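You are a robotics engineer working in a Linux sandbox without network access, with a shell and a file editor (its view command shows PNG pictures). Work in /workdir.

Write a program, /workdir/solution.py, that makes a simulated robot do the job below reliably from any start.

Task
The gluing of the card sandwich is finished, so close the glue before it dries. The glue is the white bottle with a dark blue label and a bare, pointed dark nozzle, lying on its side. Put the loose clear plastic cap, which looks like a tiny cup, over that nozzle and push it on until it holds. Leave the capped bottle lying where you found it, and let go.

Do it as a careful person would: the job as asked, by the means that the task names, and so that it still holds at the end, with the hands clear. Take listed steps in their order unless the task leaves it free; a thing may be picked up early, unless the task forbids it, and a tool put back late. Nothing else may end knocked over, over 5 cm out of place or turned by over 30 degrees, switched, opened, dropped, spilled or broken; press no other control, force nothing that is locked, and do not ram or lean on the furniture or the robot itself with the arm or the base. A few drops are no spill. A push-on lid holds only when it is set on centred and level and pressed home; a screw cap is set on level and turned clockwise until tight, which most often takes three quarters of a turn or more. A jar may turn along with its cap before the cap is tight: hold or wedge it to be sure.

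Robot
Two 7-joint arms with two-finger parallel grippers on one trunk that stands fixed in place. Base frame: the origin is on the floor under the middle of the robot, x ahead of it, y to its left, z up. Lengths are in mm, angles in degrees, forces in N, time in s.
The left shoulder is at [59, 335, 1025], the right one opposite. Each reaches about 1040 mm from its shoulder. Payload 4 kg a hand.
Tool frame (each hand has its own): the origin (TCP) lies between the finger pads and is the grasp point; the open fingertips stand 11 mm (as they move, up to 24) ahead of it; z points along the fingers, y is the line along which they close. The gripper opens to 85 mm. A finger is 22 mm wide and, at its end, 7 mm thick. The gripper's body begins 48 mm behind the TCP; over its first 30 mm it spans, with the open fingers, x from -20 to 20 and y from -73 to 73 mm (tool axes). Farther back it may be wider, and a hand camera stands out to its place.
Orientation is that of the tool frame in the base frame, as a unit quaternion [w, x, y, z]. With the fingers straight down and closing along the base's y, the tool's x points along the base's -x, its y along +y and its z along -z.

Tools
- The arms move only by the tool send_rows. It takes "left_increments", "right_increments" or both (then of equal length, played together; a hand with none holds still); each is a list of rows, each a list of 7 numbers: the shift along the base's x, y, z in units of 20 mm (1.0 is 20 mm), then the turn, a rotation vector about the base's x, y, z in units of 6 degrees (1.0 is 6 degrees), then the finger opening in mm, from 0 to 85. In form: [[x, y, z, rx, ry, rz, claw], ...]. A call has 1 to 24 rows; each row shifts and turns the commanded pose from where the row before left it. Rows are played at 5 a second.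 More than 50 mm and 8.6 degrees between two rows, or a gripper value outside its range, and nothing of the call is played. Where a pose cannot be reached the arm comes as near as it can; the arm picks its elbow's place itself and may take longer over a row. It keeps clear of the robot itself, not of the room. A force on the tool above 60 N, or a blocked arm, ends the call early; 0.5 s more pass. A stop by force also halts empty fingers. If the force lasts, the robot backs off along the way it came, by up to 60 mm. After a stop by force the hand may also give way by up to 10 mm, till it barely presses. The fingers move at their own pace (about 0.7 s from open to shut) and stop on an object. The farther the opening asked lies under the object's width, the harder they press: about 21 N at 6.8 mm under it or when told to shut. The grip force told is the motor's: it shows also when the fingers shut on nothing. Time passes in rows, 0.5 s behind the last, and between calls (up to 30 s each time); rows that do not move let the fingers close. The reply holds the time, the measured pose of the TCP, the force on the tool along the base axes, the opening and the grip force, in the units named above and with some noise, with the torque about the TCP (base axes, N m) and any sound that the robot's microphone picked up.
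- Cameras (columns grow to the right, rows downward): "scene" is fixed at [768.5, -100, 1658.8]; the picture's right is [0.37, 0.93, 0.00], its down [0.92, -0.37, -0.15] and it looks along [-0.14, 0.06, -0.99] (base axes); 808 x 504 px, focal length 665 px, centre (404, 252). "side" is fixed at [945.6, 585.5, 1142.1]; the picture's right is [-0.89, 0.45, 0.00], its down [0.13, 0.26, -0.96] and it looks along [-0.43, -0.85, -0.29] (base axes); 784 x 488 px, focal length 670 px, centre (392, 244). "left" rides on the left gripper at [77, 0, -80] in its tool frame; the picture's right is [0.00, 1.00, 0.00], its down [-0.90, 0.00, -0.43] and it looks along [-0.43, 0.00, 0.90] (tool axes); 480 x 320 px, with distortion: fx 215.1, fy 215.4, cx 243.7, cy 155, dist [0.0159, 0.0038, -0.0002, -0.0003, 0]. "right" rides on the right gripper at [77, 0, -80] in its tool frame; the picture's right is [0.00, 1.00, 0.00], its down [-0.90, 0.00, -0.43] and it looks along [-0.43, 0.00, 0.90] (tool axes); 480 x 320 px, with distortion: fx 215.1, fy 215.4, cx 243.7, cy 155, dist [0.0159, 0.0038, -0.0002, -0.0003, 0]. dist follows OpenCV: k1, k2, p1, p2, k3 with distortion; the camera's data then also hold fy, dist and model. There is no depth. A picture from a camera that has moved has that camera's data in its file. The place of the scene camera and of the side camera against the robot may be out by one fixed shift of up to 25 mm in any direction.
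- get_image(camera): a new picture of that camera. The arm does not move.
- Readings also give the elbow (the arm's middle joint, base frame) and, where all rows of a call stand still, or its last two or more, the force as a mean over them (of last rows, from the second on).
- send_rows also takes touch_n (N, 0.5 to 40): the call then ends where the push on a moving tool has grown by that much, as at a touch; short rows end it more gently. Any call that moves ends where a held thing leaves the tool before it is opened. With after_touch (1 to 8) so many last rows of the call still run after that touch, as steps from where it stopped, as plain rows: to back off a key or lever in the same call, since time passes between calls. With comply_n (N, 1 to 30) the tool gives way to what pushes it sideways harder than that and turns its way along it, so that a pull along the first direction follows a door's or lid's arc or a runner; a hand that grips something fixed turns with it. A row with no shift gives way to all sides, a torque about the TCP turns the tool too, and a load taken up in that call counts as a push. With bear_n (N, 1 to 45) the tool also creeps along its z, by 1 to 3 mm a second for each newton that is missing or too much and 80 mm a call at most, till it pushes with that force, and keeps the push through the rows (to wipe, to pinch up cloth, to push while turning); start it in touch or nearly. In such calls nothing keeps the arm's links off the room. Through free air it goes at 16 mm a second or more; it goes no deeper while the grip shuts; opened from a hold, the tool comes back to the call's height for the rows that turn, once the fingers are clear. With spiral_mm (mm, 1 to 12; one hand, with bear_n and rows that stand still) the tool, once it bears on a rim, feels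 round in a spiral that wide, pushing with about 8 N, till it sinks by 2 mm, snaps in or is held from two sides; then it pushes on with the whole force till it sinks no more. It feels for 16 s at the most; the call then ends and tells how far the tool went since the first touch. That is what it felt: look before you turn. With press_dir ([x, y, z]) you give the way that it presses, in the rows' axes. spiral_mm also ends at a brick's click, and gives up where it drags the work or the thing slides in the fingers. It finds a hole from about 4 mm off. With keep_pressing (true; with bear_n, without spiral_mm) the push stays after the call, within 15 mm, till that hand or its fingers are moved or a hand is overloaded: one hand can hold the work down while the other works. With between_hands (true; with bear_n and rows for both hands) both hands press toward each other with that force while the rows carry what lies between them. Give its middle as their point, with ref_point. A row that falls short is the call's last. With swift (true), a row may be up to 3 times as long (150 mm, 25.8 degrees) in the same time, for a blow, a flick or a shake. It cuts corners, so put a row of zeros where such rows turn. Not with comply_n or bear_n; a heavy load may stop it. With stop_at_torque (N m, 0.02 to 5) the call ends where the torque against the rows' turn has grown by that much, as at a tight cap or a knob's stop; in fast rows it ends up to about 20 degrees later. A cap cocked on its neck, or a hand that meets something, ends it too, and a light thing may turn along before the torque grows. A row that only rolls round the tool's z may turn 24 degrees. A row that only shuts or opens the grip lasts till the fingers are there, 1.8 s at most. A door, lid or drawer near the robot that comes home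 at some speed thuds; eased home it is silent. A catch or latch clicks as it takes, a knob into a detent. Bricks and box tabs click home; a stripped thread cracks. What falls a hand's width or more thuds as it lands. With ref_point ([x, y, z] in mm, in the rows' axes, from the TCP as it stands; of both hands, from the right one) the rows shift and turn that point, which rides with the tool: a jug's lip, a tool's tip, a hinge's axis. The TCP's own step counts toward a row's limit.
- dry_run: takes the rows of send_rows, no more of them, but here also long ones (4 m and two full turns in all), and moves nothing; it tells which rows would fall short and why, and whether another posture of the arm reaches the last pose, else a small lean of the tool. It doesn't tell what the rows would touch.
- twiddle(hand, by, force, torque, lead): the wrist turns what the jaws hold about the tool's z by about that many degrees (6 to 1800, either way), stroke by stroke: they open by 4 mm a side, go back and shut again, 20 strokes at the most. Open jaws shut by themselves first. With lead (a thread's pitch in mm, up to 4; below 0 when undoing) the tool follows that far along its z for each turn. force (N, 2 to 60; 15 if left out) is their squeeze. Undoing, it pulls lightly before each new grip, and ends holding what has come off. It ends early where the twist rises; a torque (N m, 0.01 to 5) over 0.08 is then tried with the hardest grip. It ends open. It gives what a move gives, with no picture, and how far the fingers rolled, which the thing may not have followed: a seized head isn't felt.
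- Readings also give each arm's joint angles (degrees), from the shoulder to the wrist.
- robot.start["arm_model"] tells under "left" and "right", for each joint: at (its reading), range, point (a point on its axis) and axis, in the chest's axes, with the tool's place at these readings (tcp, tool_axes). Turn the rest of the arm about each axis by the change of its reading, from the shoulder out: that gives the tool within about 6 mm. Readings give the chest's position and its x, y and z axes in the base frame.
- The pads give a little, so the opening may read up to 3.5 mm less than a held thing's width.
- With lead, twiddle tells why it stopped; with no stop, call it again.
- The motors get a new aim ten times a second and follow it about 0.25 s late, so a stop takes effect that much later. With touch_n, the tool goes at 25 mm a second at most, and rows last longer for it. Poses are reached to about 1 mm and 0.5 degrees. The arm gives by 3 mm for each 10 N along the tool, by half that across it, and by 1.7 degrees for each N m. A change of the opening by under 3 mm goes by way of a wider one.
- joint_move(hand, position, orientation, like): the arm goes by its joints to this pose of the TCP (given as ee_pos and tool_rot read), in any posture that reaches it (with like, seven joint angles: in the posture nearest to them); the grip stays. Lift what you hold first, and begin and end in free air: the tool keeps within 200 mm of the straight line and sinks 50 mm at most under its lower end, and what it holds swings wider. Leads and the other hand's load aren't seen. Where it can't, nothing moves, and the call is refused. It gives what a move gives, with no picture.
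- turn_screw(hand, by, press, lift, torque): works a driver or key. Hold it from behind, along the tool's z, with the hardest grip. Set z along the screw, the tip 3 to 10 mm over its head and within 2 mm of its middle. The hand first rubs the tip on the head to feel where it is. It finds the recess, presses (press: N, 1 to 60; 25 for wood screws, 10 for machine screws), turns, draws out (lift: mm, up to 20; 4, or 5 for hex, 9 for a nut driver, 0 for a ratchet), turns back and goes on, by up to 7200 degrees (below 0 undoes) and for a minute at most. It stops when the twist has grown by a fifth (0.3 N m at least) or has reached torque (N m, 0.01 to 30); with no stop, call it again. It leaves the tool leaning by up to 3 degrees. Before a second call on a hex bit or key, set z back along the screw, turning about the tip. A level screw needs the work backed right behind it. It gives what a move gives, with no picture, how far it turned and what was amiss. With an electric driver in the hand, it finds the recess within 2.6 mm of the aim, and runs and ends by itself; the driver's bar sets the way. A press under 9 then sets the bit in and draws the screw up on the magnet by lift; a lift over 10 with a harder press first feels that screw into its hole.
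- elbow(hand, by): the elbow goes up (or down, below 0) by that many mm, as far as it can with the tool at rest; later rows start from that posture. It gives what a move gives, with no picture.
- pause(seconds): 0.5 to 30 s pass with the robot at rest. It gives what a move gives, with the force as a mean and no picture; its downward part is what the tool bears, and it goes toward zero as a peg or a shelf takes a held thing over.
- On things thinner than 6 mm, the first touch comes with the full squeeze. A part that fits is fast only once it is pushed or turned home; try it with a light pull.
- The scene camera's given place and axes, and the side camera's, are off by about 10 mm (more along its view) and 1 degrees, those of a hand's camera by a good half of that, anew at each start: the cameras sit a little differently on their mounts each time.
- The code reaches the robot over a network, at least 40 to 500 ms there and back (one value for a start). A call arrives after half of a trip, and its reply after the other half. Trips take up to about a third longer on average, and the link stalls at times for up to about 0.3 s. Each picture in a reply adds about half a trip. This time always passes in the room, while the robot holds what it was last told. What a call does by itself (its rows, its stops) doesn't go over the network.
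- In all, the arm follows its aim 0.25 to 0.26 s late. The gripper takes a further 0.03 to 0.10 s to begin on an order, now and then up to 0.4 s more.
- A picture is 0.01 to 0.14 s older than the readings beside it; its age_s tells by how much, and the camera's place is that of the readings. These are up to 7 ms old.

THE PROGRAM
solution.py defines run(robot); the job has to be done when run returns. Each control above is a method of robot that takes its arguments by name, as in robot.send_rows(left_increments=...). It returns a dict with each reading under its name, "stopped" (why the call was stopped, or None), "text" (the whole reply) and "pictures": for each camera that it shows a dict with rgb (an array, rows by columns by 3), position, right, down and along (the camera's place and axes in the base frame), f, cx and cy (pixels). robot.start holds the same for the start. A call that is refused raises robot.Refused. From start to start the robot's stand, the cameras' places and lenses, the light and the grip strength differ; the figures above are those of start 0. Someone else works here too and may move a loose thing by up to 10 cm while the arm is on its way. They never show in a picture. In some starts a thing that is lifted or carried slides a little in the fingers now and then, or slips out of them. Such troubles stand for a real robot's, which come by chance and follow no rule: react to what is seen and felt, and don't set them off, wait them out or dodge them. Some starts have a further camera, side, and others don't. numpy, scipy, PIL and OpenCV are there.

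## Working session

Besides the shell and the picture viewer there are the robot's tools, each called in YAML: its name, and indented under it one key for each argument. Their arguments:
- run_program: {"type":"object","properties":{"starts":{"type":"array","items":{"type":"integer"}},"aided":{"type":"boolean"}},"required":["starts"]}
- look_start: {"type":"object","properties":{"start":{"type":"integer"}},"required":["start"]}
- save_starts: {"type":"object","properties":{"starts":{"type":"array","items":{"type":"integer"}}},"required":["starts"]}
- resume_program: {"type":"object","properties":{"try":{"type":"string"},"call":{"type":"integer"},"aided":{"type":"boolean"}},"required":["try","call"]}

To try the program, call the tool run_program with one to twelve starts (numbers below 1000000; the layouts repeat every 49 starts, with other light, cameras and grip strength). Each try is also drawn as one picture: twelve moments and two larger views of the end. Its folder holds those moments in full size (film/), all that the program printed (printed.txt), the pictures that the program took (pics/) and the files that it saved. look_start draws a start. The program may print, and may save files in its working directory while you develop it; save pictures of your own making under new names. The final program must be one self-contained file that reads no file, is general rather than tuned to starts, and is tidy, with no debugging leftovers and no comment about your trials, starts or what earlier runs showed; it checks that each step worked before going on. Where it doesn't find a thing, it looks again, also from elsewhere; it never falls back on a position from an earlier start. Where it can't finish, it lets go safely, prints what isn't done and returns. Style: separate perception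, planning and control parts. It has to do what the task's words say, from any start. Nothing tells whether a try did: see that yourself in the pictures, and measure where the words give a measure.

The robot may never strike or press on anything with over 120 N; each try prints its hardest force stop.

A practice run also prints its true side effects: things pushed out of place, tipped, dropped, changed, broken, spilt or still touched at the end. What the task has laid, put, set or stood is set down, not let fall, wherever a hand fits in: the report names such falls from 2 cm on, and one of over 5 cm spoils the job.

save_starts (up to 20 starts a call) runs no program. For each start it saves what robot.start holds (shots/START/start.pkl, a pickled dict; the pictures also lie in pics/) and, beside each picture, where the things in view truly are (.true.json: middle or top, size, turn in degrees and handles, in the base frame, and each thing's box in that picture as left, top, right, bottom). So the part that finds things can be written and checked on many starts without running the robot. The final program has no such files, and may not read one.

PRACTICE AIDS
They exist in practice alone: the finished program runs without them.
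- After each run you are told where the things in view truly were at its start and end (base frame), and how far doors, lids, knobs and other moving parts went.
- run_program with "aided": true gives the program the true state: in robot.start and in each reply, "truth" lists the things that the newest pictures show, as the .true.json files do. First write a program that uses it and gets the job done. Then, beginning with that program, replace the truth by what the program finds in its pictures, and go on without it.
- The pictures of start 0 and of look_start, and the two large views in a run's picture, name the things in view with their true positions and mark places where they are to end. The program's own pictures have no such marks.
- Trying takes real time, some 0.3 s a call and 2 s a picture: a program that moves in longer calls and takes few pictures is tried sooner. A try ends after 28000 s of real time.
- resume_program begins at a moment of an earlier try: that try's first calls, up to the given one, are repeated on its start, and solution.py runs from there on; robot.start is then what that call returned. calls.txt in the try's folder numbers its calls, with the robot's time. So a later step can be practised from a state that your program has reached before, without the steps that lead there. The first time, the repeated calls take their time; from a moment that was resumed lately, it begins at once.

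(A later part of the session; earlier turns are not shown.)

```bash
cd /workdir && cat src/c_plan.py src/d_ctrl.py; cat dev/wrap.py
```

```text
# =============================================================================
# Planning: where a hand should be, and its way there
# =============================================================================

# A hold is a Body in the tool frame. Plans come as lists, the least costly first.
Grasp = namedtuple("Grasp", "cost pose hold opening")
Meeting = namedtuple("Meeting", "cost bottle_pose cap_pose")

HELD_WIDTH = 40.0
BALANCE = 17.0          # the bottle balances so far behind its centre
STAND_OFF = 45.0        # between the cap's mouth and the collar, before they are joined
OVER_TABLE = 9.0        # the room left under a hand and its load ...
OVER_THINGS = 42.0      # ... and where something lies there
ROLLS = np.arange(0.0, 360, 5)
NO_BALLS = np.zeros((0, 4))


def cheapest(plans, count):
    return sorted((plan for plan in plans if np.isfinite(plan[0])), key=lambda p: p[0])[:count]


def hand_balls(opening):
    """Balls (x, y, z, radius) that fill a hand and its camera, in the tool frame."""
    gap, tip = opening / 2, fingertip_reach(opening)
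    paired = np.array([[11, gap + 7, tip, 0], [-11, gap + 7, tip, 0], [0, gap + 4, tip - 11, 9],
                       [0, gap + 15, tip - 45, 18], [0, gap + 22, -70, 22], [51, 25, -154, 30]])
    single = [[0, 0, -90, 40], [0, 0, -125, 42], [0, 0, -170, 46], [0, 0, -230, 48],
              [0, 0, -310, 60], [81, 0, -100, 19], [-42, 0, -102, 29]]
    return np.vstack([paired, paired * [1, -1, 1, 1], single])


def body_balls(shape, body):
    places = np.linspace(-1, 1, 6)[:, None] * (shape.half_length - 16)
    return np.c_[body.centre + places * body.axis, np.full(6, shape.radius + 1)]


def placed(poses, balls):
    """The centres of tool-frame balls at a pose, or at each of an array of poses."""
    return poses.pos[..., None, :] + balls[:, :3] @ np.swapaxes(poses.rot, -1, -2)


def lowest(poses, balls):
    return np.min(placed(poses, balls)[..., 2] - balls[:, 3], axis=-1)


def room(poses, balls, others):
    """The least gap between tool-frame balls and others that stand in the base frame."""
    gaps = norm(placed(poses, balls)[..., None, :] - others[:, :3]) - others[:, 3]
    return np.min(gaps - balls[:, 3:], axis=(-1, -2), initial=99.0)


def shortfall(value, wanted, least):
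    """A cost that grows from 0 at the wanted value to 1 at the least, and is endless below."""
    return np.where(value < least, np.inf, (np.maximum(wanted - value, 0) / (wanted - least)) ** 2)


class Arm:
    """A rough model of an arm, good enough to rank poses by how well they suit it."""

    def __init__(self, start, side):
        model = start["arm_model"][side]
        shoulder, elbow, wrist = np.array(model["point"])[[1, 3, 5]]
        self.shoulder = start["chest position"] + shoulder @ np.array(start["chest axes"])
        self.upper, self.fore = norm(elbow - shoulder), norm(wrist - elbow)
        self.hand = norm(model["tcp"] - wrist)
        self.aside = np.array([0.0, np.sign(self.shoulder[1]), 0.0])

    def outward(self, place):
        return unit(level(place - self.shoulder))

    def strain(self, poses):
        fingers = poses.rot[..., 2]
        to_wrist = poses.pos - self.hand * fingers - self.shoulder
        stretch, ahead = norm(to_wrist), unit(to_wrist)
        straight = np.clip((stretch ** 2 + self.fore ** 2 - self.upper ** 2)
                           / (2 * stretch * self.fore), 0.5, 1)[..., None]
        forearm = straight * ahead - np.sqrt(1 - straight ** 2) * unit(across(UP, ahead))
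        back = unit(across(UP, forearm))
        neutral = 2 * across(back, unit(forearm + fingers)) - back
        return (4 * shortfall(self.upper + self.fore - stretch, 65, 1)
                + (angle(forearm, fingers) / 75) ** 4
                + (angle(neutral, poses.rot[..., 0]) / 135) ** 4)

    def placings(self, hold, body, table, opening=HELD_WIDTH, obstacles=NO_BALLS):
        """The costs and poses, one for each roll about its axis, that hold a thing at a place."""
        sideways = np.cross(UP, body.axis) if abs(body.axis[2]) < 0.9 else self.aside
        rots = (turn(ROLLS[:, None] * body.axis) @ frame(body.axis, sideways)
                @ frame(hold.axis, TOOL_Y).T)
        poses = Pose(body.centre - rots @ hold.centre, rots)
        balls = np.vstack([hand_balls(width) for width in {opening, HELD_WIDTH}])
        return (self.strain(poses) + 3 * shortfall(lowest(poses, balls) - table, 7, 0.5)
                + 3 * shortfall(room(poses, balls, obstacles), 12, 0)), poses

    def placing(self, *where, **how):
        costs, poses = self.placings(*where, **how)
        best = np.argmin(costs)
        return costs[best], Pose(poses.pos[best], poses.rot[best])


def bottle_holds():
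    """(cost, hold) pairs: at the balance point, and best with the camera over the base."""
    for lean, depth, flip in itertools.product(np.arange(-45, 40, 7.5), (14, 17), (0, 1)):
        axis = turn((90 + lean) * (2 * flip - 1) * TOOL_Y) @ TOOL_Z
        crowding = (max(lean + 15 * flip - 10, 0) / 10) ** 2    # the wrist leans over the nozzle
        yield (((lean - 7) / 35) ** 2 + crowding + (depth - 14) / 2 + 2 * flip,
               Body(depth * TOOL_Z + BALANCE * axis, axis))


def cap_holds():
    """(cost, hold) pairs in which the camera looks through the cap from behind."""
    for lean, depth in itertools.product(range(30, 56, 5), (8, 12)):
        axis = turn(-lean * TOOL_Y) @ TOOL_Z
        yield ((lean - 40) / 10) ** 2 + (depth - 8) / 8, Body(depth * TOOL_Z + 2 * axis, axis)


def plan_grasps(arm, holds, body, goals, obstacles):
    """Ways to take a thing so that it can be set down at one of the (cost, body) goals."""
    table, grasps = body.centre[2] - REST_HEIGHT, []
    for hold_cost, hold in holds:
        takes = [(arm.placing(hold, body, table, opening, obstacles), opening)
                 for opening in (64, 56, 48)]
        takes = [(cost + ((64 - wide) / 14) ** 2, pose, wide) for (cost, pose), wide in takes]
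        for cost, pose, opening in cheapest(takes, 1):
            end_cost = min(extra + arm.placing(hold, goal, table)[0] / 2 for extra, goal in goals)
            grasps.append(Grasp(hold_cost + cost + end_cost, pose, hold, opening))
    return cheapest(grasps, 10)


def plan_rakes(arm, body):
    """(start, end) poses between which the shut fingers roll a lying thing nearer."""
    outward = arm.outward(body.centre)
    away = unit(across(outward, unit(level(body.axis))))
    for lean, skew in itertools.product((50, 58, 66), (0, 1)):
        pose = looking_pose(body.centre, unit(away + skew * outward), lean)
        start = shifted(pose, pose.rot @ [36, 0, 7])
        yield start, shifted(start, -45 * away - 30 * pose.rot[:, 2])


def bottle_rests(arm, home):
    """(cost, body) pairs of the bottle laid back; the last few only serve for a new grip."""
    ways = [*itertools.product((0, 15, 30), (0, -12, 12)), *itertools.product([70], span(120, 60))]
    return [((nearer / 8) ** 2 + abs(twist) / 3,
             Body(home.centre - nearer * arm.outward(home.centre), turn(twist * UP) @ home.axis))
            for nearer, twist in ways]


def cap_rests(arm, place):
    """(cost, body) pairs of the cap at rest: best mouth down, else with the mouth outward."""
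    handy = arm.outward(place) - 1.5 * UP
    return [(angle(axis, handy) / 5, Body(place, axis)) for axis in np.vstack([-UP, CAP_LYING])]


def plan_turnovers(arm, cap, place, obstacles):
    """Ways to take a cap that lies awkwardly, so as to set it down better at a place."""
    holds = [(0.0, Body(13 * TOOL_Z, turn(lean * TOOL_Y) @ TOOL_Z)) for lean in range(0, 360, 15)]
    return plan_grasps(arm, holds, cap, cap_rests(arm, place), obstacles)


def fit_for_joining(hold):
    """Whether the camera still looks through the cap, and the mouth is clear of the pads."""
    mouth = hold.centre + CAP.half_length * hold.axis
    pad_corner = np.array([-11.0, 0.0, fingertip_reach(HELD_WIDTH)])
    return (norm(across(LENS_PLACE - mouth, hold.axis)) < 42
            and -4 < (mouth - pad_corner) @ hold.axis < 22)


def cap_before(bottle, gap):
    """The cap in line with the bottle, with its mouth that far from the collar."""
    return Body(bottle.centre + (SHOULDER + gap + CAP.half_length) * bottle.axis, -bottle.axis)


def plan_meetings(bottle_arm, bottle_hold, cap_arm, cap_hold, ends, table):
    """Ways for both hands to meet, low over the stretch of table between two free places."""
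    hand, meetings, crowding = hand_balls(HELD_WIDTH), [], None
    offsets = np.add.outer(np.arange(len(ROLLS)), np.arange(len(ROLLS))) % len(ROLLS)
    facing = unit(cap_arm.shoulder - bottle_arm.shoulder)
    for heading, share, nearer in itertools.product(span(60, 10), (0.25, 0.45), (0, 40, 80)):
        place = level(ends[0] + share * (ends[1] - ends[0])) + [-nearer, 0, table + 42]
        bottle = Body(place, unit(turn(heading * UP) @ facing + 0.14 * UP))
        holding, held = bottle_arm.placings(bottle_hold, bottle, table + OVER_TABLE)
        pressing, pressed = cap_arm.placings(cap_hold, cap_before(bottle, -SEAT_DEPTH),
                                             table + OVER_TABLE, opening=56)
        waiting, waited = cap_arm.placings(cap_hold, cap_before(bottle, STAND_OFF), table)
        if crowding is None:        # it depends only on the roll of one hand against the other
            other = np.c_[placed(held, hand)[0], hand[:, 3]]
            crowding = 3 * shortfall(room(pressed, hand_balls(56), other), 25, 5)[offsets]
        holding += (angle(held.rot[..., 2], -UP) / 18) ** 2     # a bottle let fall rolls off a slope
        costs = holding[:, None] + np.maximum(pressing, waiting) + crowding
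        i, j = np.unravel_index(np.argmin(costs), costs.shape)
        meetings.append(Meeting(costs[i, j] + (nearer / 35) ** 2 + (heading / 40) ** 2,
                                Pose(held.pos[i], held.rot[i]), Pose(waited.pos[j], waited.rot[j])))
    return cheapest(meetings, 12)


def plan_inspections(arm, hold, waiting, table):
    """Poses behind the cap's waiting place from which bare table shows through it."""
    centre = level(waiting.centre - 80 * waiting.axis) + (table + 52) * UP
    axes = [unit(turn(swerve * UP) @ level(waiting.axis) - dip * UP)
            for swerve, dip in ((0, 0.6), (30, 0.5), (-25, 0.5), (60, 0.6))]
    placings = [arm.placing(hold, Body(centre, axis), table + OVER_TABLE) for axis in axes]
    return [pose for cost, pose in placings if np.isfinite(cost)]


def looking_pose(place, heading, lean):
    """The fingers leaning from the vertical toward a heading, with the camera on top."""
    fingers = unit(np.tan(np.radians(lean)) * heading - UP)
    return Pose(place, frame(fingers, heading)[:, [1, 2, 0]])


def plan_lookouts(arm):
    """Poses high over the table from which a hand camera overlooks the work."""
    return [looking_pose([ahead, 0, arm.shoulder[2] - under] + out * arm.aside, bearing(0.0), lean)
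            for ahead, out, under, lean in ((640, 160, 40, 55), (760, 140, 70, 42),
                                            (740, 330, 70, 42), (860, 180, 50, 50))]


def resting_pose(arm):
    return looking_pose([500, 0, arm.shoulder[2] - 30] + 250 * arm.aside, bearing(0.0), 8)


def plan_close_looks(arm, place):
    outward = arm.outward(place)
    return [looking_pose(place + over * UP - back * outward, outward, lean)
            for back, over, lean in ((80, 60, 58), (35, 95, 36), (150, 70, 66))]


def hover(pose, rise=48.0):
    """A pose drawn back along its fingers till it is that much higher."""
    back = -pose.rot[:, 2] if pose.rot[2, 2] < -0.4 else UP
    return shifted(pose, back * rise / back[2])


def carried(pose, body, goal):
    """The pose that takes a held thing from one place to another with the least turn."""
    rot = turn(swing(body.axis, goal.axis))
    return Pose(goal.centre + rot @ (pose.pos - body.centre), rot @ pose.rot)


def wrist_turns(start, end, keep_level):
    """Ways from one attitude to another, as (outer turn, inner turn), the shorter first.

    At a share s of the way the attitude is turn(s * outer) @ start @ turn(s * inner).
    """
    def either_way(degrees):
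        return [degrees] + [degrees - 360 * np.sign(degrees)] * int(abs(degrees) > 20)

    if keep_level:
        tilt = swing(UP @ end, UP @ start)
        return [(yaw * UP, tilt) for yaw in either_way(turn_between(start @ turn(tilt), end) @ UP)]
    tilt = swing(start[:, 2], end[:, 2])
    rolls = either_way(turn_between(turn(tilt) @ start, end) @ end[:, 2])
    return [(tilt, roll * TOOL_Z) for roll in rolls]


def plan_routes(arm, start, end, balls, table, things, keep_level):
    """Routes of poses that clear the table and the things on it, straight or bowed inward."""
    styles = [(True, bow) for bow in (0, 40, 80) if keep_level] + [(False, 0), (False, 60)]
    for levelled, bow in styles:
        for outer, inner in wrist_turns(start.rot, end.rot, levelled):
            count = np.ceil(max((norm(outer) + norm(inner)) / 21, norm(end.pos - start.pos) / 60))
            route = []
            for share in np.linspace(0, 1, int(np.clip(count, 1, 19)) + 1):
                inward = -bow * np.sin(np.pi * share) * arm.outward(end.pos)
                pose = Pose(start.pos + share * (end.pos - start.pos) + inward,
                            turn(share * outer) @ start.rot @ turn(share * inner))
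                crowded = any(norm(level(pose.pos - thing)) < 200 for thing in things)
                floor = table + (OVER_THINGS if crowded else OVER_TABLE)
                route.append(shifted(pose, max(floor - lowest(pose, balls), 0) * UP))
            yield route + [end]


# =============================================================================
# Control: one hand's moves, grip and camera
# =============================================================================

WIDE_OPEN = 85.0
TRAVEL, CARRY, APPROACH, CREEP = 35.0, 15.0, 4.0, 1.6       # mm a row
TURN_A_ROW = 7.2
GENTLE = (4.8, 6.6)     # a grip that carries the open bottle and squeezes no glue out


class Link:
    """The robot and its newest readings."""

    def __init__(self, robot):
        self.robot, self.readings = robot, robot.start
        self.heard_snap = False

    def call(self, tool, **arguments):
        try:
            reply = getattr(self.robot, tool)(**arguments)
        except self.robot.Refused as refusal:
            raise Trouble(f"{tool} was refused: {refusal}") from refusal
        if "left_ee_pos" in reply:
            self.readings = reply
        self.heard_snap |= "snap" in str(reply.get("heard"))
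        return reply

    def picture(self, camera):
        return self.call("get_image", camera=camera)["pictures"][camera]


class Hand:
    def __init__(self, link, side):
        self.link, self.side = link, side
        self.arm = Arm(link.robot.start, side)
        self.opening = WIDE_OPEN
        self.mount, self.finger_views = np.zeros(6), []

    def reading(self, name):
        return np.array(self.link.readings[f"{self.side}_{name}"], float)

    @property
    def pose(self):
        quaternion = np.roll(self.reading("tool_rot"), -1)
        return Pose(self.reading("ee_pos"), Rotation.from_quat(quaternion).as_matrix())

    @property
    def loaded(self):
        """Whether the fingers press on something as wide as the bottle or the cap."""
        return self.reading("grip_force") > 1.5 and 34 < self.reading("grip_width") < 45

    def look(self):
        """A view from the hand's camera; the first few also show how it is mounted."""
        picture = self.link.picture(self.side)
        if self.opening == WIDE_OPEN and len(self.finger_views) < 4:
            self.finger_views.append(View(picture))
            self.mount = find_mount(self.finger_views)
        return View(picture, self.mount, min(self.reading("grip_width"), WIDE_OPEN))

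    def _rows(self, route, stride=np.inf, turn_a_row=np.inf):
        rows = []
        for start, end in zip([self.pose] + route, route):
            shift, twist = end.pos - start.pos, turn_between(start.rot, end.rot)
            if norm(shift) + norm(twist) > 0.01:
                count = int(max(norm(shift) / stride, norm(twist) / turn_a_row)) + 1
                rows += [np.r_[shift / 20 / count, twist / 6 / count, self.opening]] * count
        return rows + [np.r_[np.zeros(6), self.opening]]

    def _send(self, tool, rows, **options):
        return self.link.call(tool, **{f"{self.side}_increments": np.array(rows).tolist()},
                              **options)

    def can_follow(self, route):
        return "fall short" not in self._send("dry_run", self._rows(route))["text"]

    def follow(self, route, stride, **options):
        """Play a route of poses. Returns why it ended early, or None."""
        rows = self._rows(route, stride, TURN_A_ROW)
        for first in range(0, len(rows), 24):
            reply = self._send("send_rows", rows[first:first + 24], **options)
            if reply["stopped"]:
                return reply["stopped"]
            if "out of reach" in reply["text"]:
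                raise Trouble(f"the {self.side} hand fell short")
        return None

    def move(self, route, stride, **options):
        """Play a route along which nothing should be met."""
        stop = self.follow(route, stride, **options)
        if stop:
            raise Trouble(f"the {self.side} hand was stopped: {stop}")

    def shift(self, by, stride=APPROACH):
        self.move([shifted(self.pose, by)], stride)

    def feel(self, way, force, stride=CREEP):
        """Go along a way till the push has grown by that force; tells whether it did."""
        stride = max(stride, norm(way) / 22.5)      # in one call, as the force counts from there
        return self.follow([shifted(self.pose, way)], stride, touch_n=force) is not None

    def set_opening(self, opening):
        if opening != self.opening:
            self.opening = float(opening)
            self._send("send_rows", self._rows([]) * 3)

    def grip_gently(self, width):
        """Close on a thing of that width till the grip force is a gentle one."""
        opening = width - 1.7
        for _ in range(7):
            self.set_opening(opening)
            force = self.reading("grip_force")
            self.link.call("pause", seconds=0.5)
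            force = (force + self.reading("grip_force")) / 2
            if GENTLE[0] <= force <= GENTLE[1]:
                return
            opening += np.clip((force - np.mean(GENTLE)) / 6, -0.5, 0.8)


# ---- development logging ----
import pickle as _pk, time as _time, sys as _sys
np.set_printoptions(precision=1, suppress=True, linewidth=200)
_LOG = open('log.txt', 'w'); _REC = []; _TRUTH = {}; _N = [0]; _PICS = {}
def _log(*a): print(*a, file=_LOG, flush=True)
def _f(v): return '(' + ' '.join(f'{x:.1f}' for x in v) + ')'
def _b(b): return _f(b.centre) + f' h{np.degrees(np.arctan2(b.axis[1], b.axis[0])):.0f} p{np.degrees(np.arcsin(np.clip(b.axis[2], -1, 1))):.0f}'
def _t(n):
    t = _TRUTH.get(n)
    return f"{_f(t['centre'])} y{t.get('yaw')} t{t.get('tilt')} #{t['n']}" if t else ''
def _where():
    f = _sys._getframe(); names = []
    while f:
        if isinstance(f.f_locals.get('self'), Job) and f.f_code.co_name not in ('do', 'go', 'travel', 'route', '<genexpr>'): names.append(f.f_code.co_name)
        f = f.f_back
    return '>'.join(names[::-1][-2:])
_call = Link.call
def _logged(self, tool, **kw):
    _N[0] += 1
    r = _call(self, tool, **kw)
    for t in r.get('truth') or []:
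        if tool == 'get_image' and t['name'] in ('glue bottle', 'clear glue cap'): _TRUTH[t['name'].split()[-1]] = dict(t, n=_N[0])
    if tool == 'send_rows':
        h = 'left' if 'left_increments' in kw else 'right'; o = 'right' if h == 'left' else 'left'
        _log(f"{_N[0]} t{r['time']:.0f} {_where()} {h[0].upper()} n{len(kw[h + '_increments'])} {_f(r[h + '_ee_pos'])} F{_f(r[h + '_contact_force'])} ask{kw[h + '_increments'][-1][6]:.1f} w{r[h + '_grip_width']} g{r[h + '_grip_force']} og{r[o + '_grip_force']} j{[int(x) for x in r[h + '_joint angles'][3:]]}", kw.get('touch_n', ''), r['stopped'] or '', r.get('heard', ''), 'SHORT' if 'out of reach' in r['text'] else '')
    elif tool == 'dry_run':
        if 'short' in r['text']: _log(_N[0], _where(), 'dry', r['text'][:150])
    elif tool == 'get_image':
        p = r['pictures'][kw['camera']]; p['n'] = _N[0]; _PICS[_N[0]] = p
    return r
Link.call = _logged
_vinit = View.__init__
def _vi(self, picture, mount=np.zeros(6), opening=None):
    _vinit(self, picture, mount, opening); self.src = (picture.get('n'), mount, opening)
View.__init__ = _vi
def _hook(name, show):
    fn = globals()[name]
    def g(*a, **k):
        t = _time.process_time(); r = fn(*a, **k); t = _time.process_time() - t
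        if isinstance(a[0], View) and name != 'find_table':
            _REC.append(dict(fn=name, src=a[0].src, where=_where(), args=[x.name if isinstance(x, Shape) else tuple(x) if isinstance(x, tuple) else x for x in a[1:]], truth=dict(_TRUTH)))
        _log(f'  {_N[0]} {name} {t:.1f}s', show(r, *a))
        return r
    globals()[name] = g
_hook('find_mount', lambda r, *a: _f(r))
_hook('find_table', lambda r, *a: f'{r[0]:.1f} {r[1]:.2f}')
_hook('find_resting', lambda r, v, s, *a: s.name + ' ' + (f'{_b(r[0][0])} {r[0][1]:.2f} next ' + ' '.join(f'{x[1]:.2f}' for x in [y for y in r if not agree(y[0], r[0][0], 8, 20)][:2]) if r else 'none') + ' T' + _t(s.name))
_hook('find_held_cap', lambda r, v, g: f'{_b(r[0])} {r[1]:.2f} slid{_f((r[0].centre - g.centre) @ frame(g.axis, v.tool.rot[:, 1]))} {angle(r[0].axis, g.axis):.1f} T' + _t('cap'))
_hook('find_held_bottle', lambda r, v, g: f'{_b(r[0])} {r[1]:.2f} slid{_f((r[0].centre - g.centre) @ frame(g.axis, v.tool.rot[:, 1]))} {angle(r[0].axis, g.axis):.1f} T' + _t('bottle'))
_hook('find_collar', lambda r, v, g: f'{_b(r[0])} {r[1]:.2f} moved{_f((r[0].centre - g.centre) @ frame(g.axis, UP))} T' + _t('bottle') + ' C' + _t('cap'))
_hook('cap_stayed', lambda r, *a: r)
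_hook('plan_grasps', lambda r, *a: ' | '.join(f'{g.cost:.1f} o{g.opening} z{_f(g.pose.rot[:, 2])} ' + _b(g.hold) for g in r[:1]))
_hook('plan_meetings', lambda r, ba, bh, *a: ' | '.join(f'{m.cost:.1f} {_b(to_base(m.bottle_pose, bh))} zb{_f(m.bottle_pose.rot[:, 2])} zc{_f(m.cap_pose.rot[:, 2])}' for m in r[:1]))
_tinit = Trouble.__init__
Trouble.__init__ = lambda self, m: (_tinit(self, m), _log('!!', _where(), m))[0]
_run = run
def run(robot):
    try: _run(robot)
    finally: _pk.dump(dict(rec=_REC, pics=_PICS), open('rec.pkl', 'wb'))
    try: robot.send_rows(left_increments=[[0, 0, 0, 0, -1.3, 0, 85]] * 20); robot.get_image(camera='left')
    except Exception: pass
```

```bash
cd /workdir && ls runs | tail -40 | tr '\n' ' '; cat dev/lg.py dev/sum.py dev/t_rim.py dev/ed.py dev/load.py dev/x_drop.py; python dev/lg.py 'collar|slide_on|held_cap|!!' 014_start0 | cut -c1-230
```

```text
011_start3 011_start5 011_start7 011_start8 012_start0 012_start10 012_start11 012_start12 012_start13 012_start14 012_start15 012_start16 012_start17 012_start4 012_start6 012_start9 013_start1 013_start10 013_start13 013_start16 013_start2 013_start4 013_start5 013_start6 014_start0 014_start10 014_start12 014_start14 014_start15 014_start16 014_start4 014_start9 015_start1 015_start10 015_start13 015_start14 015_start16 015_start2 015_start4 015_start7 import sys,re,glob
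pat=sys.argv[1]
for run in sys.argv[2:]:
    print('==',run)
    for l in open(f'/workdir/runs/{run.split("/")[-1]}/log.txt'):
        if re.search(pat,l):
            l=re.sub(r'; the commanded pose.*?(one|the tool \w+)|stopped in row |\(\w+ hand\): |\(1 is at the shoulder\)| by as much as was asked|the force on the tool |find_| \d+\.\ds| #\d+|hand would fall short','',l)
            if 'j' not in pat[-1:]: l=re.sub(r' j\[.*?\]','',l)
            print(l.replace('.0 ',' ').replace('.0)',')').strip()[:190])
import sys,re,glob
for f in sorted(glob.glob(f'/workdir/runs/{sys.argv[1]}_*/log.txt'),key=lambda s:int(s.split('start')[1].split('/')[0])):
    L=open(f).read().split('\n'); out=[]
    for l in L:
        if l.startswith('!!') and 'not between' not in l and 'stopped: dropped' not in l:
            out.append(re.sub(r'the \w+ hand was stopped: stopped in row \d+ |the ','',l[3:])[:75])
        m=re.match(r'\d+ t\d+ \w+>(slide_on|press_home|rake) .*\] ([\d.]+) ?(\w*)',l)
        if m and (m[1]!='rake' or m[2]=='3'): out.append({'s':'s','p':'p'+m[2],'r':'RAKE'}[m[1][0]]+('' if m[3] else '~'))
    t=[l.split()[1] for l in L if re.match(r'\d+ t\d',l)][-1]
    last=open(f.replace('log.txt','printed.txt')).read().strip().split('\n')[-1][:40]
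    print(f.split('/')[-2][4:],t,' '.join(o if len(o)<6 else f'[{o}]' for o in out),'|',last[:4] if last.startswith('Done') else last)
from load import *
import re
ims=[];lab=[]
def fmt(v): return '('+' '.join(f'{x:4.1f}' for x in v)+')'
for run in sys.argv[1:]:
    run=run.split('/')[-1]
    R,P=rec(run); L=open(f'runs/{run}/log.txt').read().split('\n')
    prev=None
    for l in L:
        m=re.match(r'(\d+) t\d+ (\S+) L n\d+ \((.*?)\)',l)
        if not m: continue
        pos=np.array(m[3].split(),float)
        if m[2].endswith('slide_on'):
            n=int(m[1])-1
            rs=[r for r in R if r['src'][0]==n]
            if not rs: continue
            v=view_of(rs[0],P); cap=Body(*rs[0]['args'][0]); b,sc=find_collar(v,Body(*rs[1]['args'][0]))
            ax=frame(-b.axis,UP); d=(pos-prev)@ax
            miss=(cap.centre+19.5*cap.axis-b.centre-53*b.axis)@ax
            T=rs[1]['truth']; tm=(np.subtract(T['cap']['centre'],T['bottle']['centre']))@ax
            ok=d[0]+miss[0]>9.7
            print(run[-7:],n,'ok ' if ok else 'RIM','miss',fmt(miss),'true',fmt(tm+[72.5,0,0]),'moved',fmt(d),'eye',fmt((v.eye-cap.centre)@ax))
            Ls=Outline(*(np.concatenate(f,axis=1) for f in zip(outline(v,CAP_INSIDE,cap),outline(v,COLLAR,b))))
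            if not ok: ims.append(overlay(v,Ls,k=4,half=46)); lab.append(run[-7:]+f' {n} '+('ok' if ok else 'RIM'))
        prev=pos
if ims: cv2.imwrite('v/m.png',montage(ims[::2][:4],4,1,lab[::2][:4]))
import glob
def rep(old,new,count=1):
    for f in sorted(glob.glob('/workdir/src/*.py')):
        s=open(f).read()
        if old in s:
            assert s.count(old)==count,(old,s.count(old))
            open(f,'w').write(s.replace(old,new)); return
    raise SystemExit('NOT FOUND: '+old)
def between(a,b,new):
    for f in sorted(glob.glob('/workdir/src/*.py')):
        s=open(f).read()
        if a in s:
            i=s.index(a); j=s.index(b,i+1) if b else len(s)
            open(f,'w').write(s[:i]+new+s[j:]); return
    raise SystemExit('NOT FOUND: '+a)
import sys,glob,pickle,types
sys.path.insert(0,'/workdir/dev')
from mont import montage
src=''.join(open(f).read() for f in sorted(glob.glob('/workdir/src/*.py')))
exec(compile(src,'sol','exec'),globals())
def overlay(view,lines,k=3,half=60,at=None,stretch=True):
    px=lines.pixel[0]; w=lines.weight[0]
    c=np.round(px[w>0.5].mean(0) if at is None else at)
    g=np.exp(view.light); p=cv2.getRectSubPix(g,(2*half+1,2*half+1),tuple(float(x) for x in c))
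    lo,hi=np.percentile(p,[0.5,99.5]); p=np.clip((p-lo)/(hi-lo),0,1)**0.8*255
    im=cv2.cvtColor(cv2.resize(p.astype(np.uint8),None,fx=k,fy=k,interpolation=cv2.INTER_CUBIC),cv2.COLOR_GRAY2BGR)
    for q,ww in zip(px,w):
        if ww>0.5:
            u=(q-c+half+.5)*k-.5; cv2.circle(im,(int(round(u[0])),int(round(u[1]))),1,(0,0,255),-1)
    return im
def rec(run):
    d=pickle.load(open(f'/workdir/runs/{run}/rec.pkl','rb')); return d['rec'],d['pics']
def view_of(r,pics): n,m,o=r['src']; return View(pics[n],m,o)
def bgr(p): return np.ascontiguousarray(np.asarray(p['rgb'])[...,::-1])


# ---- development: let things fall at random moments of a carry ----
_rng = np.random.default_rng(int(_time.time() * 1000) % 2 ** 32)
_left = {'left': _rng.integers(0, 3), 'right': _rng.integers(1, 3)}
_call2 = Link.call
def _dropping(self, tool, **kw):
    if tool == 'send_rows' and 'touch_n' not in kw:
        h = 'left' if 'left_increments' in kw else 'right'; rows = kw[h + '_increments']
        if _left[h] and len(rows) > 5 and rows[0][6] < 40 and self.readings[h + '_grip_force'] > 2 and self.readings[h + '_grip_width'] > 34 and _rng.random() < len(rows) / 45:
            _left[h] -= 1; k = _rng.integers(2, len(rows) - 1)
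            _log('!! DROP', h, _where())
            _call2(self, tool, **{h + '_increments': rows[:k] + [r[:6] + [46.0] for r in rows[k:k + 2]]})
            r = _call2(self, tool, **{h + '_increments': [[0] * 6 + [rows[0][6]]] * 2})
            r['stopped'] = 'dropped'; return r
    return _call2(self, tool, **kw)
Link.call = _dropping
== 014_start0
44 held_cap (798.9 60.9 810.8) h-91 p-32 0.85 slid(0.4 0 -0.1) 0.3 T(798 60 811) y-38 t58
54 collar (797.8 -133.8 802.9) h89 p8 0.76 moved(2.5 0.7 0.1) T(798 -136 803) y-4 t82 C(799 -21 818) y-5 t83
55 t105 slide_on>centre_cap L n10 (792.8 -45.5 821.2) F(-0.3 0.2 0.1) ask32 w40 g20.7 og6.1 3
56 collar (798 -133.9 802.9) h89 p8 0.69 moved(-0 0 0.3) T(798 -136 803) y-4 t82 C(798 -56 814) y-5 t82
57 t108 join>slide_on L n22 (793.8 -55.4 820) F(-0.5 0.9 -0.7) ask32 w40 g20.5 og6.1 2.5 10 changed
58 t110 join>slide_on L n4 (792.9 -45.7 821.4) F(-0.7 0.3 -0.7) ask32 w40 g20 og6.3
59 collar (797.7 -135.4 802.5) h89 p8 0.71 moved(0 0.5 -0.5) T(798 -137 802) y-4 t82 C(798 -57 814) y-5 t82
60 t112 slide_on>centre_cap L n2 (793.2 -46.2 821.8) F(0.1 -0.8 0.3) ask32 w40 g20.3 og6.3 3
61 collar (797.9 -135.7 802.6) h89 p8 0.74 moved(-0.3 0.1 0.2) T(798 -137 802) y-4 t82 C(799 -57 815) y-5 t82
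62 t115 join>slide_on L n23 (793.2 -57.1 821) F(0.1 0.3 -0.2) ask32 w40 g20.4 og6.3 2.5 10 changed
63 t117 join>slide_on L n4 (793.5 -46 821.4) F(0 -0.3 0.1) ask32 w40 g20.6 og6.4
64 collar (798.3 -137.4 802.6) h89 p8 0.74 moved(-0 0.3 -0.1) T(798 -139 802) y-4 t82 C(799 -57 815) y-5 t82
65 t119 slide_on>centre_cap L n2 (792 -48.4 820.8) F(0 0 0.1) ask32 w40 g19.9 og6.4 3
66 collar (798.4 -138.1 802.4) h89 p8 0.76 moved(-0.7 -0.1 0.1) T(798 -139 802) y-4 t82 C(797 -59 814) y-5 t82
67 t122 join>slide_on L n22 (792.2 -59.2 819.4) F(1 1.8 -0.7) ask32 w40 g20.4 og6.1 2.5 10 changed
68 t123 join>slide_on L n4 (791.8 -48.8 820.9) F(-0.4 0.3 0.1) ask32 w40 g19.9 og6.5
69 collar (798.7 -140.1 803) h89 p7 0.84 moved(0.2 0.8 -0.2) T(799 -141 803) y-5 t82 C(797 -60 814) y-5 t83
70 t125 slide_on>centre_cap L n3 (795.9 -51.1 820.1) F(0.1 0.1 0.5) ask32 w40 g20.4 og6.1 3
71 collar (799 -139.1 803.2) h89 p7 0.67 moved(1 0.1 0.3) T(799 -141 803) y-5 t82 C(801 -62 813) y-6 t82
72 t127 slide_on>centre_cap L n2 (796.4 -49.3 821.1) F(0.5 0 0.6) ask32 w40 g20.8 og6.7 3
73 collar (799 -139.4 802.8) h89 p7 0.72 moved(-0.4 -0.4 -0.1) T(799 -141 803) y-5 t82 C(802 -61 814) y-5 t83
74 t129 slide_on>centre_cap L n2 (796 -50.6 820.6) F(-0.7 -1 0) ask32 w40 g20.1 og6.3 3
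75 collar (799.2 -139.4 803) h89 p7 0.71 moved(0 0.2 0.2) T(799 -141 803) y-5 t82 C(801 -62 814) y-5 t82
76 t132 join>slide_on L n22 (795.9 -61.1 818.9) F(0.4 1.1 -0.4) ask32 w40 g20.7 og6.3 2.5 9 changed
77 t134 join>slide_on L n4 (795.5 -50.5 820.7) F(0.2 -0.1 -0.2) ask32 w40 g20.6 og6.1
78 collar (799.6 -141.3 803) h89 p7 0.69 moved(0.1 0.4 0.2) T(799 -143 803) y-5 t82 C(801 -62 814) y-5 t82
79 t135 slide_on>centre_cap L n2 (795.3 -51.3 819.4) F(-0.3 -0.3 0.6) ask32 w40 g20.9 og6.6 3
80 collar (799.7 -141.4 802.7) h89 p7 0.71 moved(-0.1 -0.3 0.1) T(799 -143 803) y-5 t82 C(800 -63 813) y-5 t83
81 t139 join>slide_on L n22 (795.8 -63.8 818.4) F(-0.9 0.5 0.2) ask32 w40 g20.3 og6.7 2.5 9 changed
82 t140 join>slide_on L n5 (794.8 -50.2 819.1) F(0.5 -0.6 -0.7) ask32 w40 g20.4 og6.6
83 collar (800 -143.1 803) h89 p7 0.70 moved(-0.1 0.8 -0.3) T(800 -145 803) y-5 t82 C(800 -61 812) y-5 t83
84 t142 slide_on>centre_cap L n3 (794.8 -54.3 822.2) F(0.9 -0.1 -0.4) ask32 w40 g20.1 og6.2 3
85 collar (800 -143.2 803) h89 p7 0.74 moved(-0.2 -0 -0) T(800 -145 803) y-5 t82 C(800 -65 815) y-5 t82
86 t144 slide_on>centre_cap L n2 (794.1 -54.6 821.7) F(-0.2 0 -0.4) ask32 w40 g20 og6.2 3
87 collar (799.8 -143.5 803) h89 p7 0.75 moved(-0.2 0 -0.2) T(800 -145 803) y-5 t82 C(799 -66 815) y-5 t82
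88 t147 join>slide_on L n22 (794.4 -64.9 820.4) F(0.2 0.5 -0.1) ask32 w40 g20.6 og6.3 2.5 10 changed
89 t149 join>slide_on L n4 (794.1 -54.1 821.8) F(0.8 0.1 0.9) ask32 w39.3 g19.3 og6.2
90 collar (800 -145.4 803) h89 p7 0.85 moved(-0.1 0.2 0) T(800 -146 803) y-5 t82 C(799 -71 814) y-6 t84
91 t151 slide_on>centre_cap L n2 (796.7 -56.2 821.7) F(-0.1 -1.1 -0.5) ask32 w39.3 g19.5 og6.6 3
92 collar (800 -145.4 802.7) h89 p7 0.77 moved(-0 -0.3 0) T(800 -146 803) y-5 t82 C(802 -73 814) y-6 t84
93 t153 join>slide_on L n22 (797.4 -60.7 821.2) F(0.4 1 0.6) ask32 w39.3 g18.8 og6.5 2.5 5 changed
94 t155 join>slide_on L n3 (796.5 -55.9 821) F(1.2 0.1 0.7) ask32 w39.3 g19.5 og6.3
!! join>slide_on the cap's rim kept catching on the collar
100 held_cap (799 57.2 808.7) h-92 p-31 0.86 slid(5.6 -0 0) 1.9 T(798 56 809) y-39 t59
106 collar (798.4 -134.2 801.8) h90 p8 0.77 moved(2.7 0.6 0.3) T(798 -136 801) y-4 t81 C(799 -21 816) y-5 t82
107 t170 slide_on>centre_cap L n10 (792.6 -41 822.9) F(0.3 0.8 0.4) ask32 w39.3 g19.1 og5.7 3
108 collar (798.3 -134.6 801.4) h90 p8 0.76 moved(-0.4 -0.3 -0) T(798 -136 801) y-4 t81 C(798 -57 815) y-5 t82
109 t172 slide_on>centre_cap L n2 (792.4 -40.8 821.6) F(0.2 -0.8 -0.1) ask32 w39.3 g19 og6.4 3
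110 collar (798.5 -134.5 801.4) h90 p8 0.76 moved(0.1 0 0.2) T(798 -136 801) y-4 t81 C(798 -57 814) y-5 t82
111 t177 join>slide_on L n22 (792.2 -64.8 817.9) F(0.6 -0.2 -1.1) ask32 w39.3 g19.7 og6.2 2.5 19 changed
```

```bash
cd /workdir && export OMP_NUM_THREADS=1 && python dev/t_rim.py runs/014_* 2>&1 | cut -c1-170; python dev/lg.py 'held_cap|slide_on L|!!' 014_start15 014_start14 | cut -c1-200
```

```text
_start0 56 RIM miss (-7.0  0.3  0.4) true (-8.2  0.2  1.1) moved (10.0  0.1 -1.1) eye (-117.0 -0.6 -4.8)
_start0 61 RIM miss (-8.2  1.5 -0.1) true (-8.5  2.3  0.1) moved (10.9  0.6 -0.2) eye (-117.1 -0.4 -3.9)
_start0 66 RIM miss (-7.9  0.5  1.4) true (-8.4  1.3  2.1) moved (10.9  0.0 -0.3) eye (-117.1 -0.8 -3.7)
_start0 75 RIM miss (-6.8 -0.1 -1.3) true (-7.3  0.7 -0.5) moved (10.6 -0.3 -0.1) eye (-117.1 -0.3 -3.8)
_start0 80 RIM miss (-7.8 -0.9  0.2) true (-8.1 -0.4  0.5) moved (12.5  0.6 -0.7) eye (-117.0 -1.2 -4.9)
_start0 87 RIM miss (-7.1  1.1  1.5) true (-7.4  1.7  2.5) moved (10.4  0.0 -0.5) eye (-117.1 -0.8 -4.1)
_start0 92 RIM miss (-7.2  1.3 -0.9) true (-1.3  1.5 -0.6) moved ( 4.5  0.1 -0.8) eye (-117.1 -0.8 -4.1)
_start0 110 ok  miss (-6.8  0.7 -0.1) true (-7.5  2.0  0.3) moved (24.3 -0.4  0.1) eye (-122.7  1.6 -1.7)
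start10 54 ok  miss (-6.4 -0.1  0.2) true (-6.3  0.2  0.5) moved (21.6 -0.1 -0.2) eye (-116.5 -0.5 -3.1)
start12 66 ok  miss (-7.0  0.5  0.3) true (-7.4  0.9  0.0) moved (23.4 -1.0 -0.2) eye (-134.5  4.2 -1.8)
start14 71 RIM miss (-8.1  0.3 -0.3) true (-7.3  0.6 -1.2) moved (10.2  0.9  0.3) eye (-115.6 -4.2 -1.5)
start14 78 RIM miss (-8.6  1.0 -0.2) true (-6.2  1.0 -1.9) moved (10.3 -0.2 -0.5) eye (-115.6 -5.0 -1.3)
start14 87 ok  miss (-6.6 -0.3  1.0) true (-5.4  0.3  0.3) moved (22.2  0.1 -0.8) eye (-115.6 -4.7 -1.3)
start15 64 RIM miss (-7.4  0.2 -0.3) true (-5.3  0.5 -0.6) moved ( 9.4  0.6 -0.8) eye (-124.3 -2.3 -3.8)
start15 77 RIM miss (-7.2  1.7  0.1) true (-6.7  1.4  0.1) moved ( 9.6 -1.0 -0.6) eye (-124.3 -1.1 -3.7)
start15 82 RIM miss (-6.3  0.1  0.9) true (-5.6  0.7  0.4) moved ( 9.4 -0.2 -0.3) eye (-124.3 -1.9 -3.7)
start15 89 RIM miss (-7.7  0.2 -1.2) true (-5.9  0.7 -1.8) moved ( 9.1 -0.6  0.5) eye (-124.3 -1.6 -4.2)
start15 94 RIM miss (-6.9 -0.9 -0.4) true (-6.1 -0.3 -0.8) moved ( 9.0 -0.2  0.6) eye (-124.3 -1.5 -3.0)
start15 101 RIM miss (-7.8  1.1  1.6) true (-7.3  1.4  2.0) moved ( 7.7  0.6 -0.7) eye (-124.3 -1.7 -4.1)
start15 126 ok  miss (-7.8  0.7  0.3) true (-6.5  0.1  0.2) moved (23.0 -0.9 -0.0) eye (-131.0 -7.2 -11.0)
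_start4 59 ok  miss (-7.1  0.1  0.2) true (-7.3  1.8 -0.4) moved (23.8  0.3  0.3) eye (-129.2  5.7  6.6)
_start9 175 ok  miss (-6.0  0.7 -0.1) true (-4.5  0.6 -1.5) moved (21.2 -0.2  0.8) eye (-123.0  8.6 -14.3)
== 014_start15
41 held_cap (785.7 98.6 810.7) h-70 p-32 0.59 slid(2.6 0.3 -1.8) 0.9 T(785 98 811) y-24 t59
44 held_cap (785.1 100.6 809.8) h-40 p-27 0.81 slid(2.8 -0 -2) 0.2 T(784 99 810) y4 t63
65 t96 join>slide_on L n22 (817.3 -9.4 818.1) F(0.7 1.2 -0.3) ask32 w39.9 g26.5 og6.1 2.5 9 changed
66 t97 join>slide_on L n4 (812.4 -0.1 819.6) F(0.2 -0.4 0.4) ask32 w39.9 g26.6 og5.8
78 t107 join>slide_on L n22 (817.4 -11.1 817.8) F(-0.6 1.7 -0.4) ask32 w39.9 g26.6 og5.4 2.5 9 changed
79 t108 join>slide_on L n4 (813.1 -2.6 820.4) F(-0.4 0.4 0.1) ask32 w39.9 g26.4 og5.9
83 t112 join>slide_on L n21 (817.4 -13.4 815.2) F(0.1 1.6 0.4) ask32 w39.9 g26.2 og5.9 2.5 8 changed
84 t114 join>slide_on L n4 (813.6 -5 817.5) F(-0.3 0.3 -0.2) ask32 w39.9 g26.1 og6.1
90 t119 join>slide_on L n22 (818.4 -14.3 816) F(0.5 1.6 0.2) ask32 w39.9 g26.3 og5.7 2.5 8 changed
91 t120 join>slide_on L n4 (816.2 -4.6 818.7) F(-0.7 -0.3 -0.4) ask32 w39.9 g26.3 og6.4
95 t124 join>slide_on L n22 (818.6 -15.9 814.4) F(-0.1 0.7 0.2) ask32 w39.9 g26.8 og5.7 2.5 9 changed
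96 t126 join>slide_on L n4 (816.6 -7.1 816.4) F(0.4 0.1 -0.8) ask32 w39.9 g26.1 og5.3
102 t131 join>slide_on L n22 (817.6 -16.4 817.4) F(0.2 1.5 -0.6) ask32 w39.3 g25.2 og5.9 2.5 7 changed
103 t132 join>slide_on L n3 (814.7 -9 818.4) F(-0.4 0.2 0.2) ask32 w39.3 g25.3 og5.7
!! slide_on>centre_cap the cap has slid between the fingers
110 held_cap (814.5 101.4 808.4) h-76 p-32 0.65 slid(8.8 0 1.5) 4.4 T(814 105 811) y-33 t57
113 held_cap (816.4 104.4 808.7) h-46 p-28 0.66 slid(5.2 -0.1 0.8) 4.3 T(815 104 810) y-6 t61
116 held_cap (813.8 104.9 809.6) h-102 p-28 0.78 slid(7.3 0 0.8) 3.2 T(813 105 811) y-40 t61
127 t156 join>slide_on L n22 (827.8 -11.2 817.7) F(-0.6 0.2 -0.8) ask32 w39.3 g20.5 og5.8 2.5 18 changed
== 014_start14
53 held_cap (765.3 157.4 811.9) h-79 p-30 0.73 slid(0.3 -0.1 -1.1) 1.4 T(764 156 813) y-25 t60
72 t107 join>slide_on L n22 (779.2 43.2 818.4) F(0.6 1.2 -0.3) ask32 w39.9 g24.7 og6.7 2.5 9 changed
73 t109 join>slide_on L n4 (778 52.8 818.7) F(1 0.2 -0.5) ask32 w39.9 g24.9 og6.9
79 t114 join>slide_on L n23 (780.5 41.1 817.6) F(0 1 0.3) ask32 w39.9 g23.8 og6.8 2.5 9 changed
80 t116 join>slide_on L n4 (778.3 51 820.1) F(-0.3 0.3 -0.3) ask32 w39.9 g24.6 og7.4
88 t124 join>slide_on L n22 (781.8 26.1 814) F(-0.8 0.8 -0.8) ask32 w39.9 g24.2 og6.6 2.5 17 changed
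```

```bash
cd /workdir && sed -n 50,60p runs/014_start0/calls.txt | cut -c1-150; python dev/lg.py 'take' 014_start0 | cut -c1-150 | tail -12; cat dev/explib.py | head -40
```

```text
50 97.8 s send_rows
51 98.1 s get_image
52 98.7 s dry_run
53 101.7 s send_rows
54 101.9 s get_image
55 105.0 s send_rows
56 105.3 s get_image
57 108.5 s send_rows
58 110.1 s send_rows
59 110.4 s get_image
60 111.9 s send_rows
== 014_start0
18 t51 fetch_cap>take L n3 (773.9 113.2 838.2) F(0.2 0.5 -0.1) ask64 w64.4 g0 og0
19 t55 fetch_cap>take L n17 (813.3 104.1 791.8) F(-0.7 0 0.6) ask64 w64.4 g0 og0 4
20 t57 fetch_cap>take L n3 (813.3 104 791.5) F(-0.6 0.2 0.2) ask32 w40 g20.3 og0
24 t64 fetch_bottle>take R n3 (784.8 -200.1 841.2) F(0.8 -0.6 -0.3) ask64 w63.9 g0.1 og20.1
25 t68 fetch_bottle>take R n14 (795.1 -199.3 792) F(-0.1 -0.6 0.8) ask64 w63.9 g0.1 og20.6 4
26 t70 fetch_bottle>take R n3 (795 -199.3 792.2) F(0.7 -0.7 0.8) ask37.3 w39.3 g3.7 og20.2
28 t72 fetch_bottle>take R n3 (795 -199.3 792.2) F(0.3 1.1 0.3) ask36.9 w39.3 g3.3 og20.6
30 t75 fetch_bottle>take R n3 (795 -199.3 792.2) F(0.8 -0.3 0.1) ask36.5 w39.3 g3.3 og20.6
32 t78 fetch_bottle>take R n3 (795 -199.3 792.3) F(-0.1 -0.8 0.6) ask36.1 w39.3 g8.3 og20.2
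34 t80 fetch_bottle>take R n3 (795 -199.3 792.3) F(1.1 -0.6 0.5) ask36.5 w39.3 g6.5 og20.3
import numpy as np, pickle
from scipy.spatial.transform import Rotation as Rot
Z=np.array([0,0,1.])
import builtins
LOG=open('log.txt','w')
def print(*a): builtins.print(*a,file=LOG,flush=True)
def unit(v): v=np.asarray(v,float); return v/np.linalg.norm(v)
def frame(z,x):
    z=unit(z); x=unit(x-np.dot(x,z)*z); return np.column_stack([x,np.cross(z,x),z])
def rot(ax,deg): return Rot.from_rotvec(unit(ax)*np.radians(deg)).as_matrix()
def hd(a): a=np.radians(a); return np.array([np.cos(a),np.sin(a),0])
class R:
    def __init__(s,robot):
        s.r=robot; s.last=robot.start; s.claw={'left':85,'right':85}; s.shots=[]; s.truth={}
        s.note(robot.start)
    def note(s,r):
        for t in r.get('truth') or []: s.truth[t['name']]=t
    def pose(s,h):
        q=s.last[h+'_tool_rot']; return np.array(s.last[h+'_ee_pos'],float),Rot.from_quat([*q[1:],q[0]]).as_matrix()
    def move(s,goals,claw=None,step=30,turn=7,tag='',extra=0,**kw):
        if claw: s.claw.update(claw)
        d={}
        for h,(p,Rm) in goals.items():
            p0,R0=s.pose(h); d[h]=(p-p0,np.degrees(Rot.from_matrix(Rm@R0.T).as_rotvec()))
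        n=int(max(1,*[np.ceil(max(np.linalg.norm(a)/step,np.linalg.norm(b)/turn)) for a,b in d.values()]))
        rows={h:[[*(a/n/20),*(b/n/6),s.claw[h]]]*n+[[0]*6+[s.claw[h]]]*extra for h,(a,b) in d.items()}
        for i in range(0,n+extra,24):
            s.last=s.r.send_rows(**{h+'_increments':[[float(x) for x in r] for r in v[i:i+24]] for h,v in rows.items()},**kw)
            s.note(s.last)
            if s.last['stopped']: break
        for h,(p,Rm) in goals.items():
            p0,R0=s.pose(h)
            print(tag,h,'t',s.last['time'],'err',np.round(p0-p,1),round(np.degrees(Rot.from_matrix(Rm@R0.T).magnitude()),1),'F',s.last[h+'_contact_force'],'w',s.last[h+'_grip_width'],s.last[h+'_grip_force'],'q',s.last[h+'_joint angles'],s.last['stopped'],s.last.get('heard',''))
        print('      T',[(t['name'][:6],t['centre'],t.get('yaw'),t.get('tilt')) for t in s.last.get('truth') or [] if 'glue' in t['name']])
    def shot(s,c,tag=''):
        r=s.r.get_image(camera=c); s.note(r)
        s.shots.append(dict(cam=c,tag=tag,pic=r['pictures'][c],state={k:v for k,v in s.last.items() if k!='pictures'},truth=dict(s.truth)))
        print('  shot',c,tag,[(t['name'][:6],t['centre'],t.get('yaw'),t.get('tilt')) for t in r.get('truth') or [] if 'glue' in t['name']])
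        return r
```

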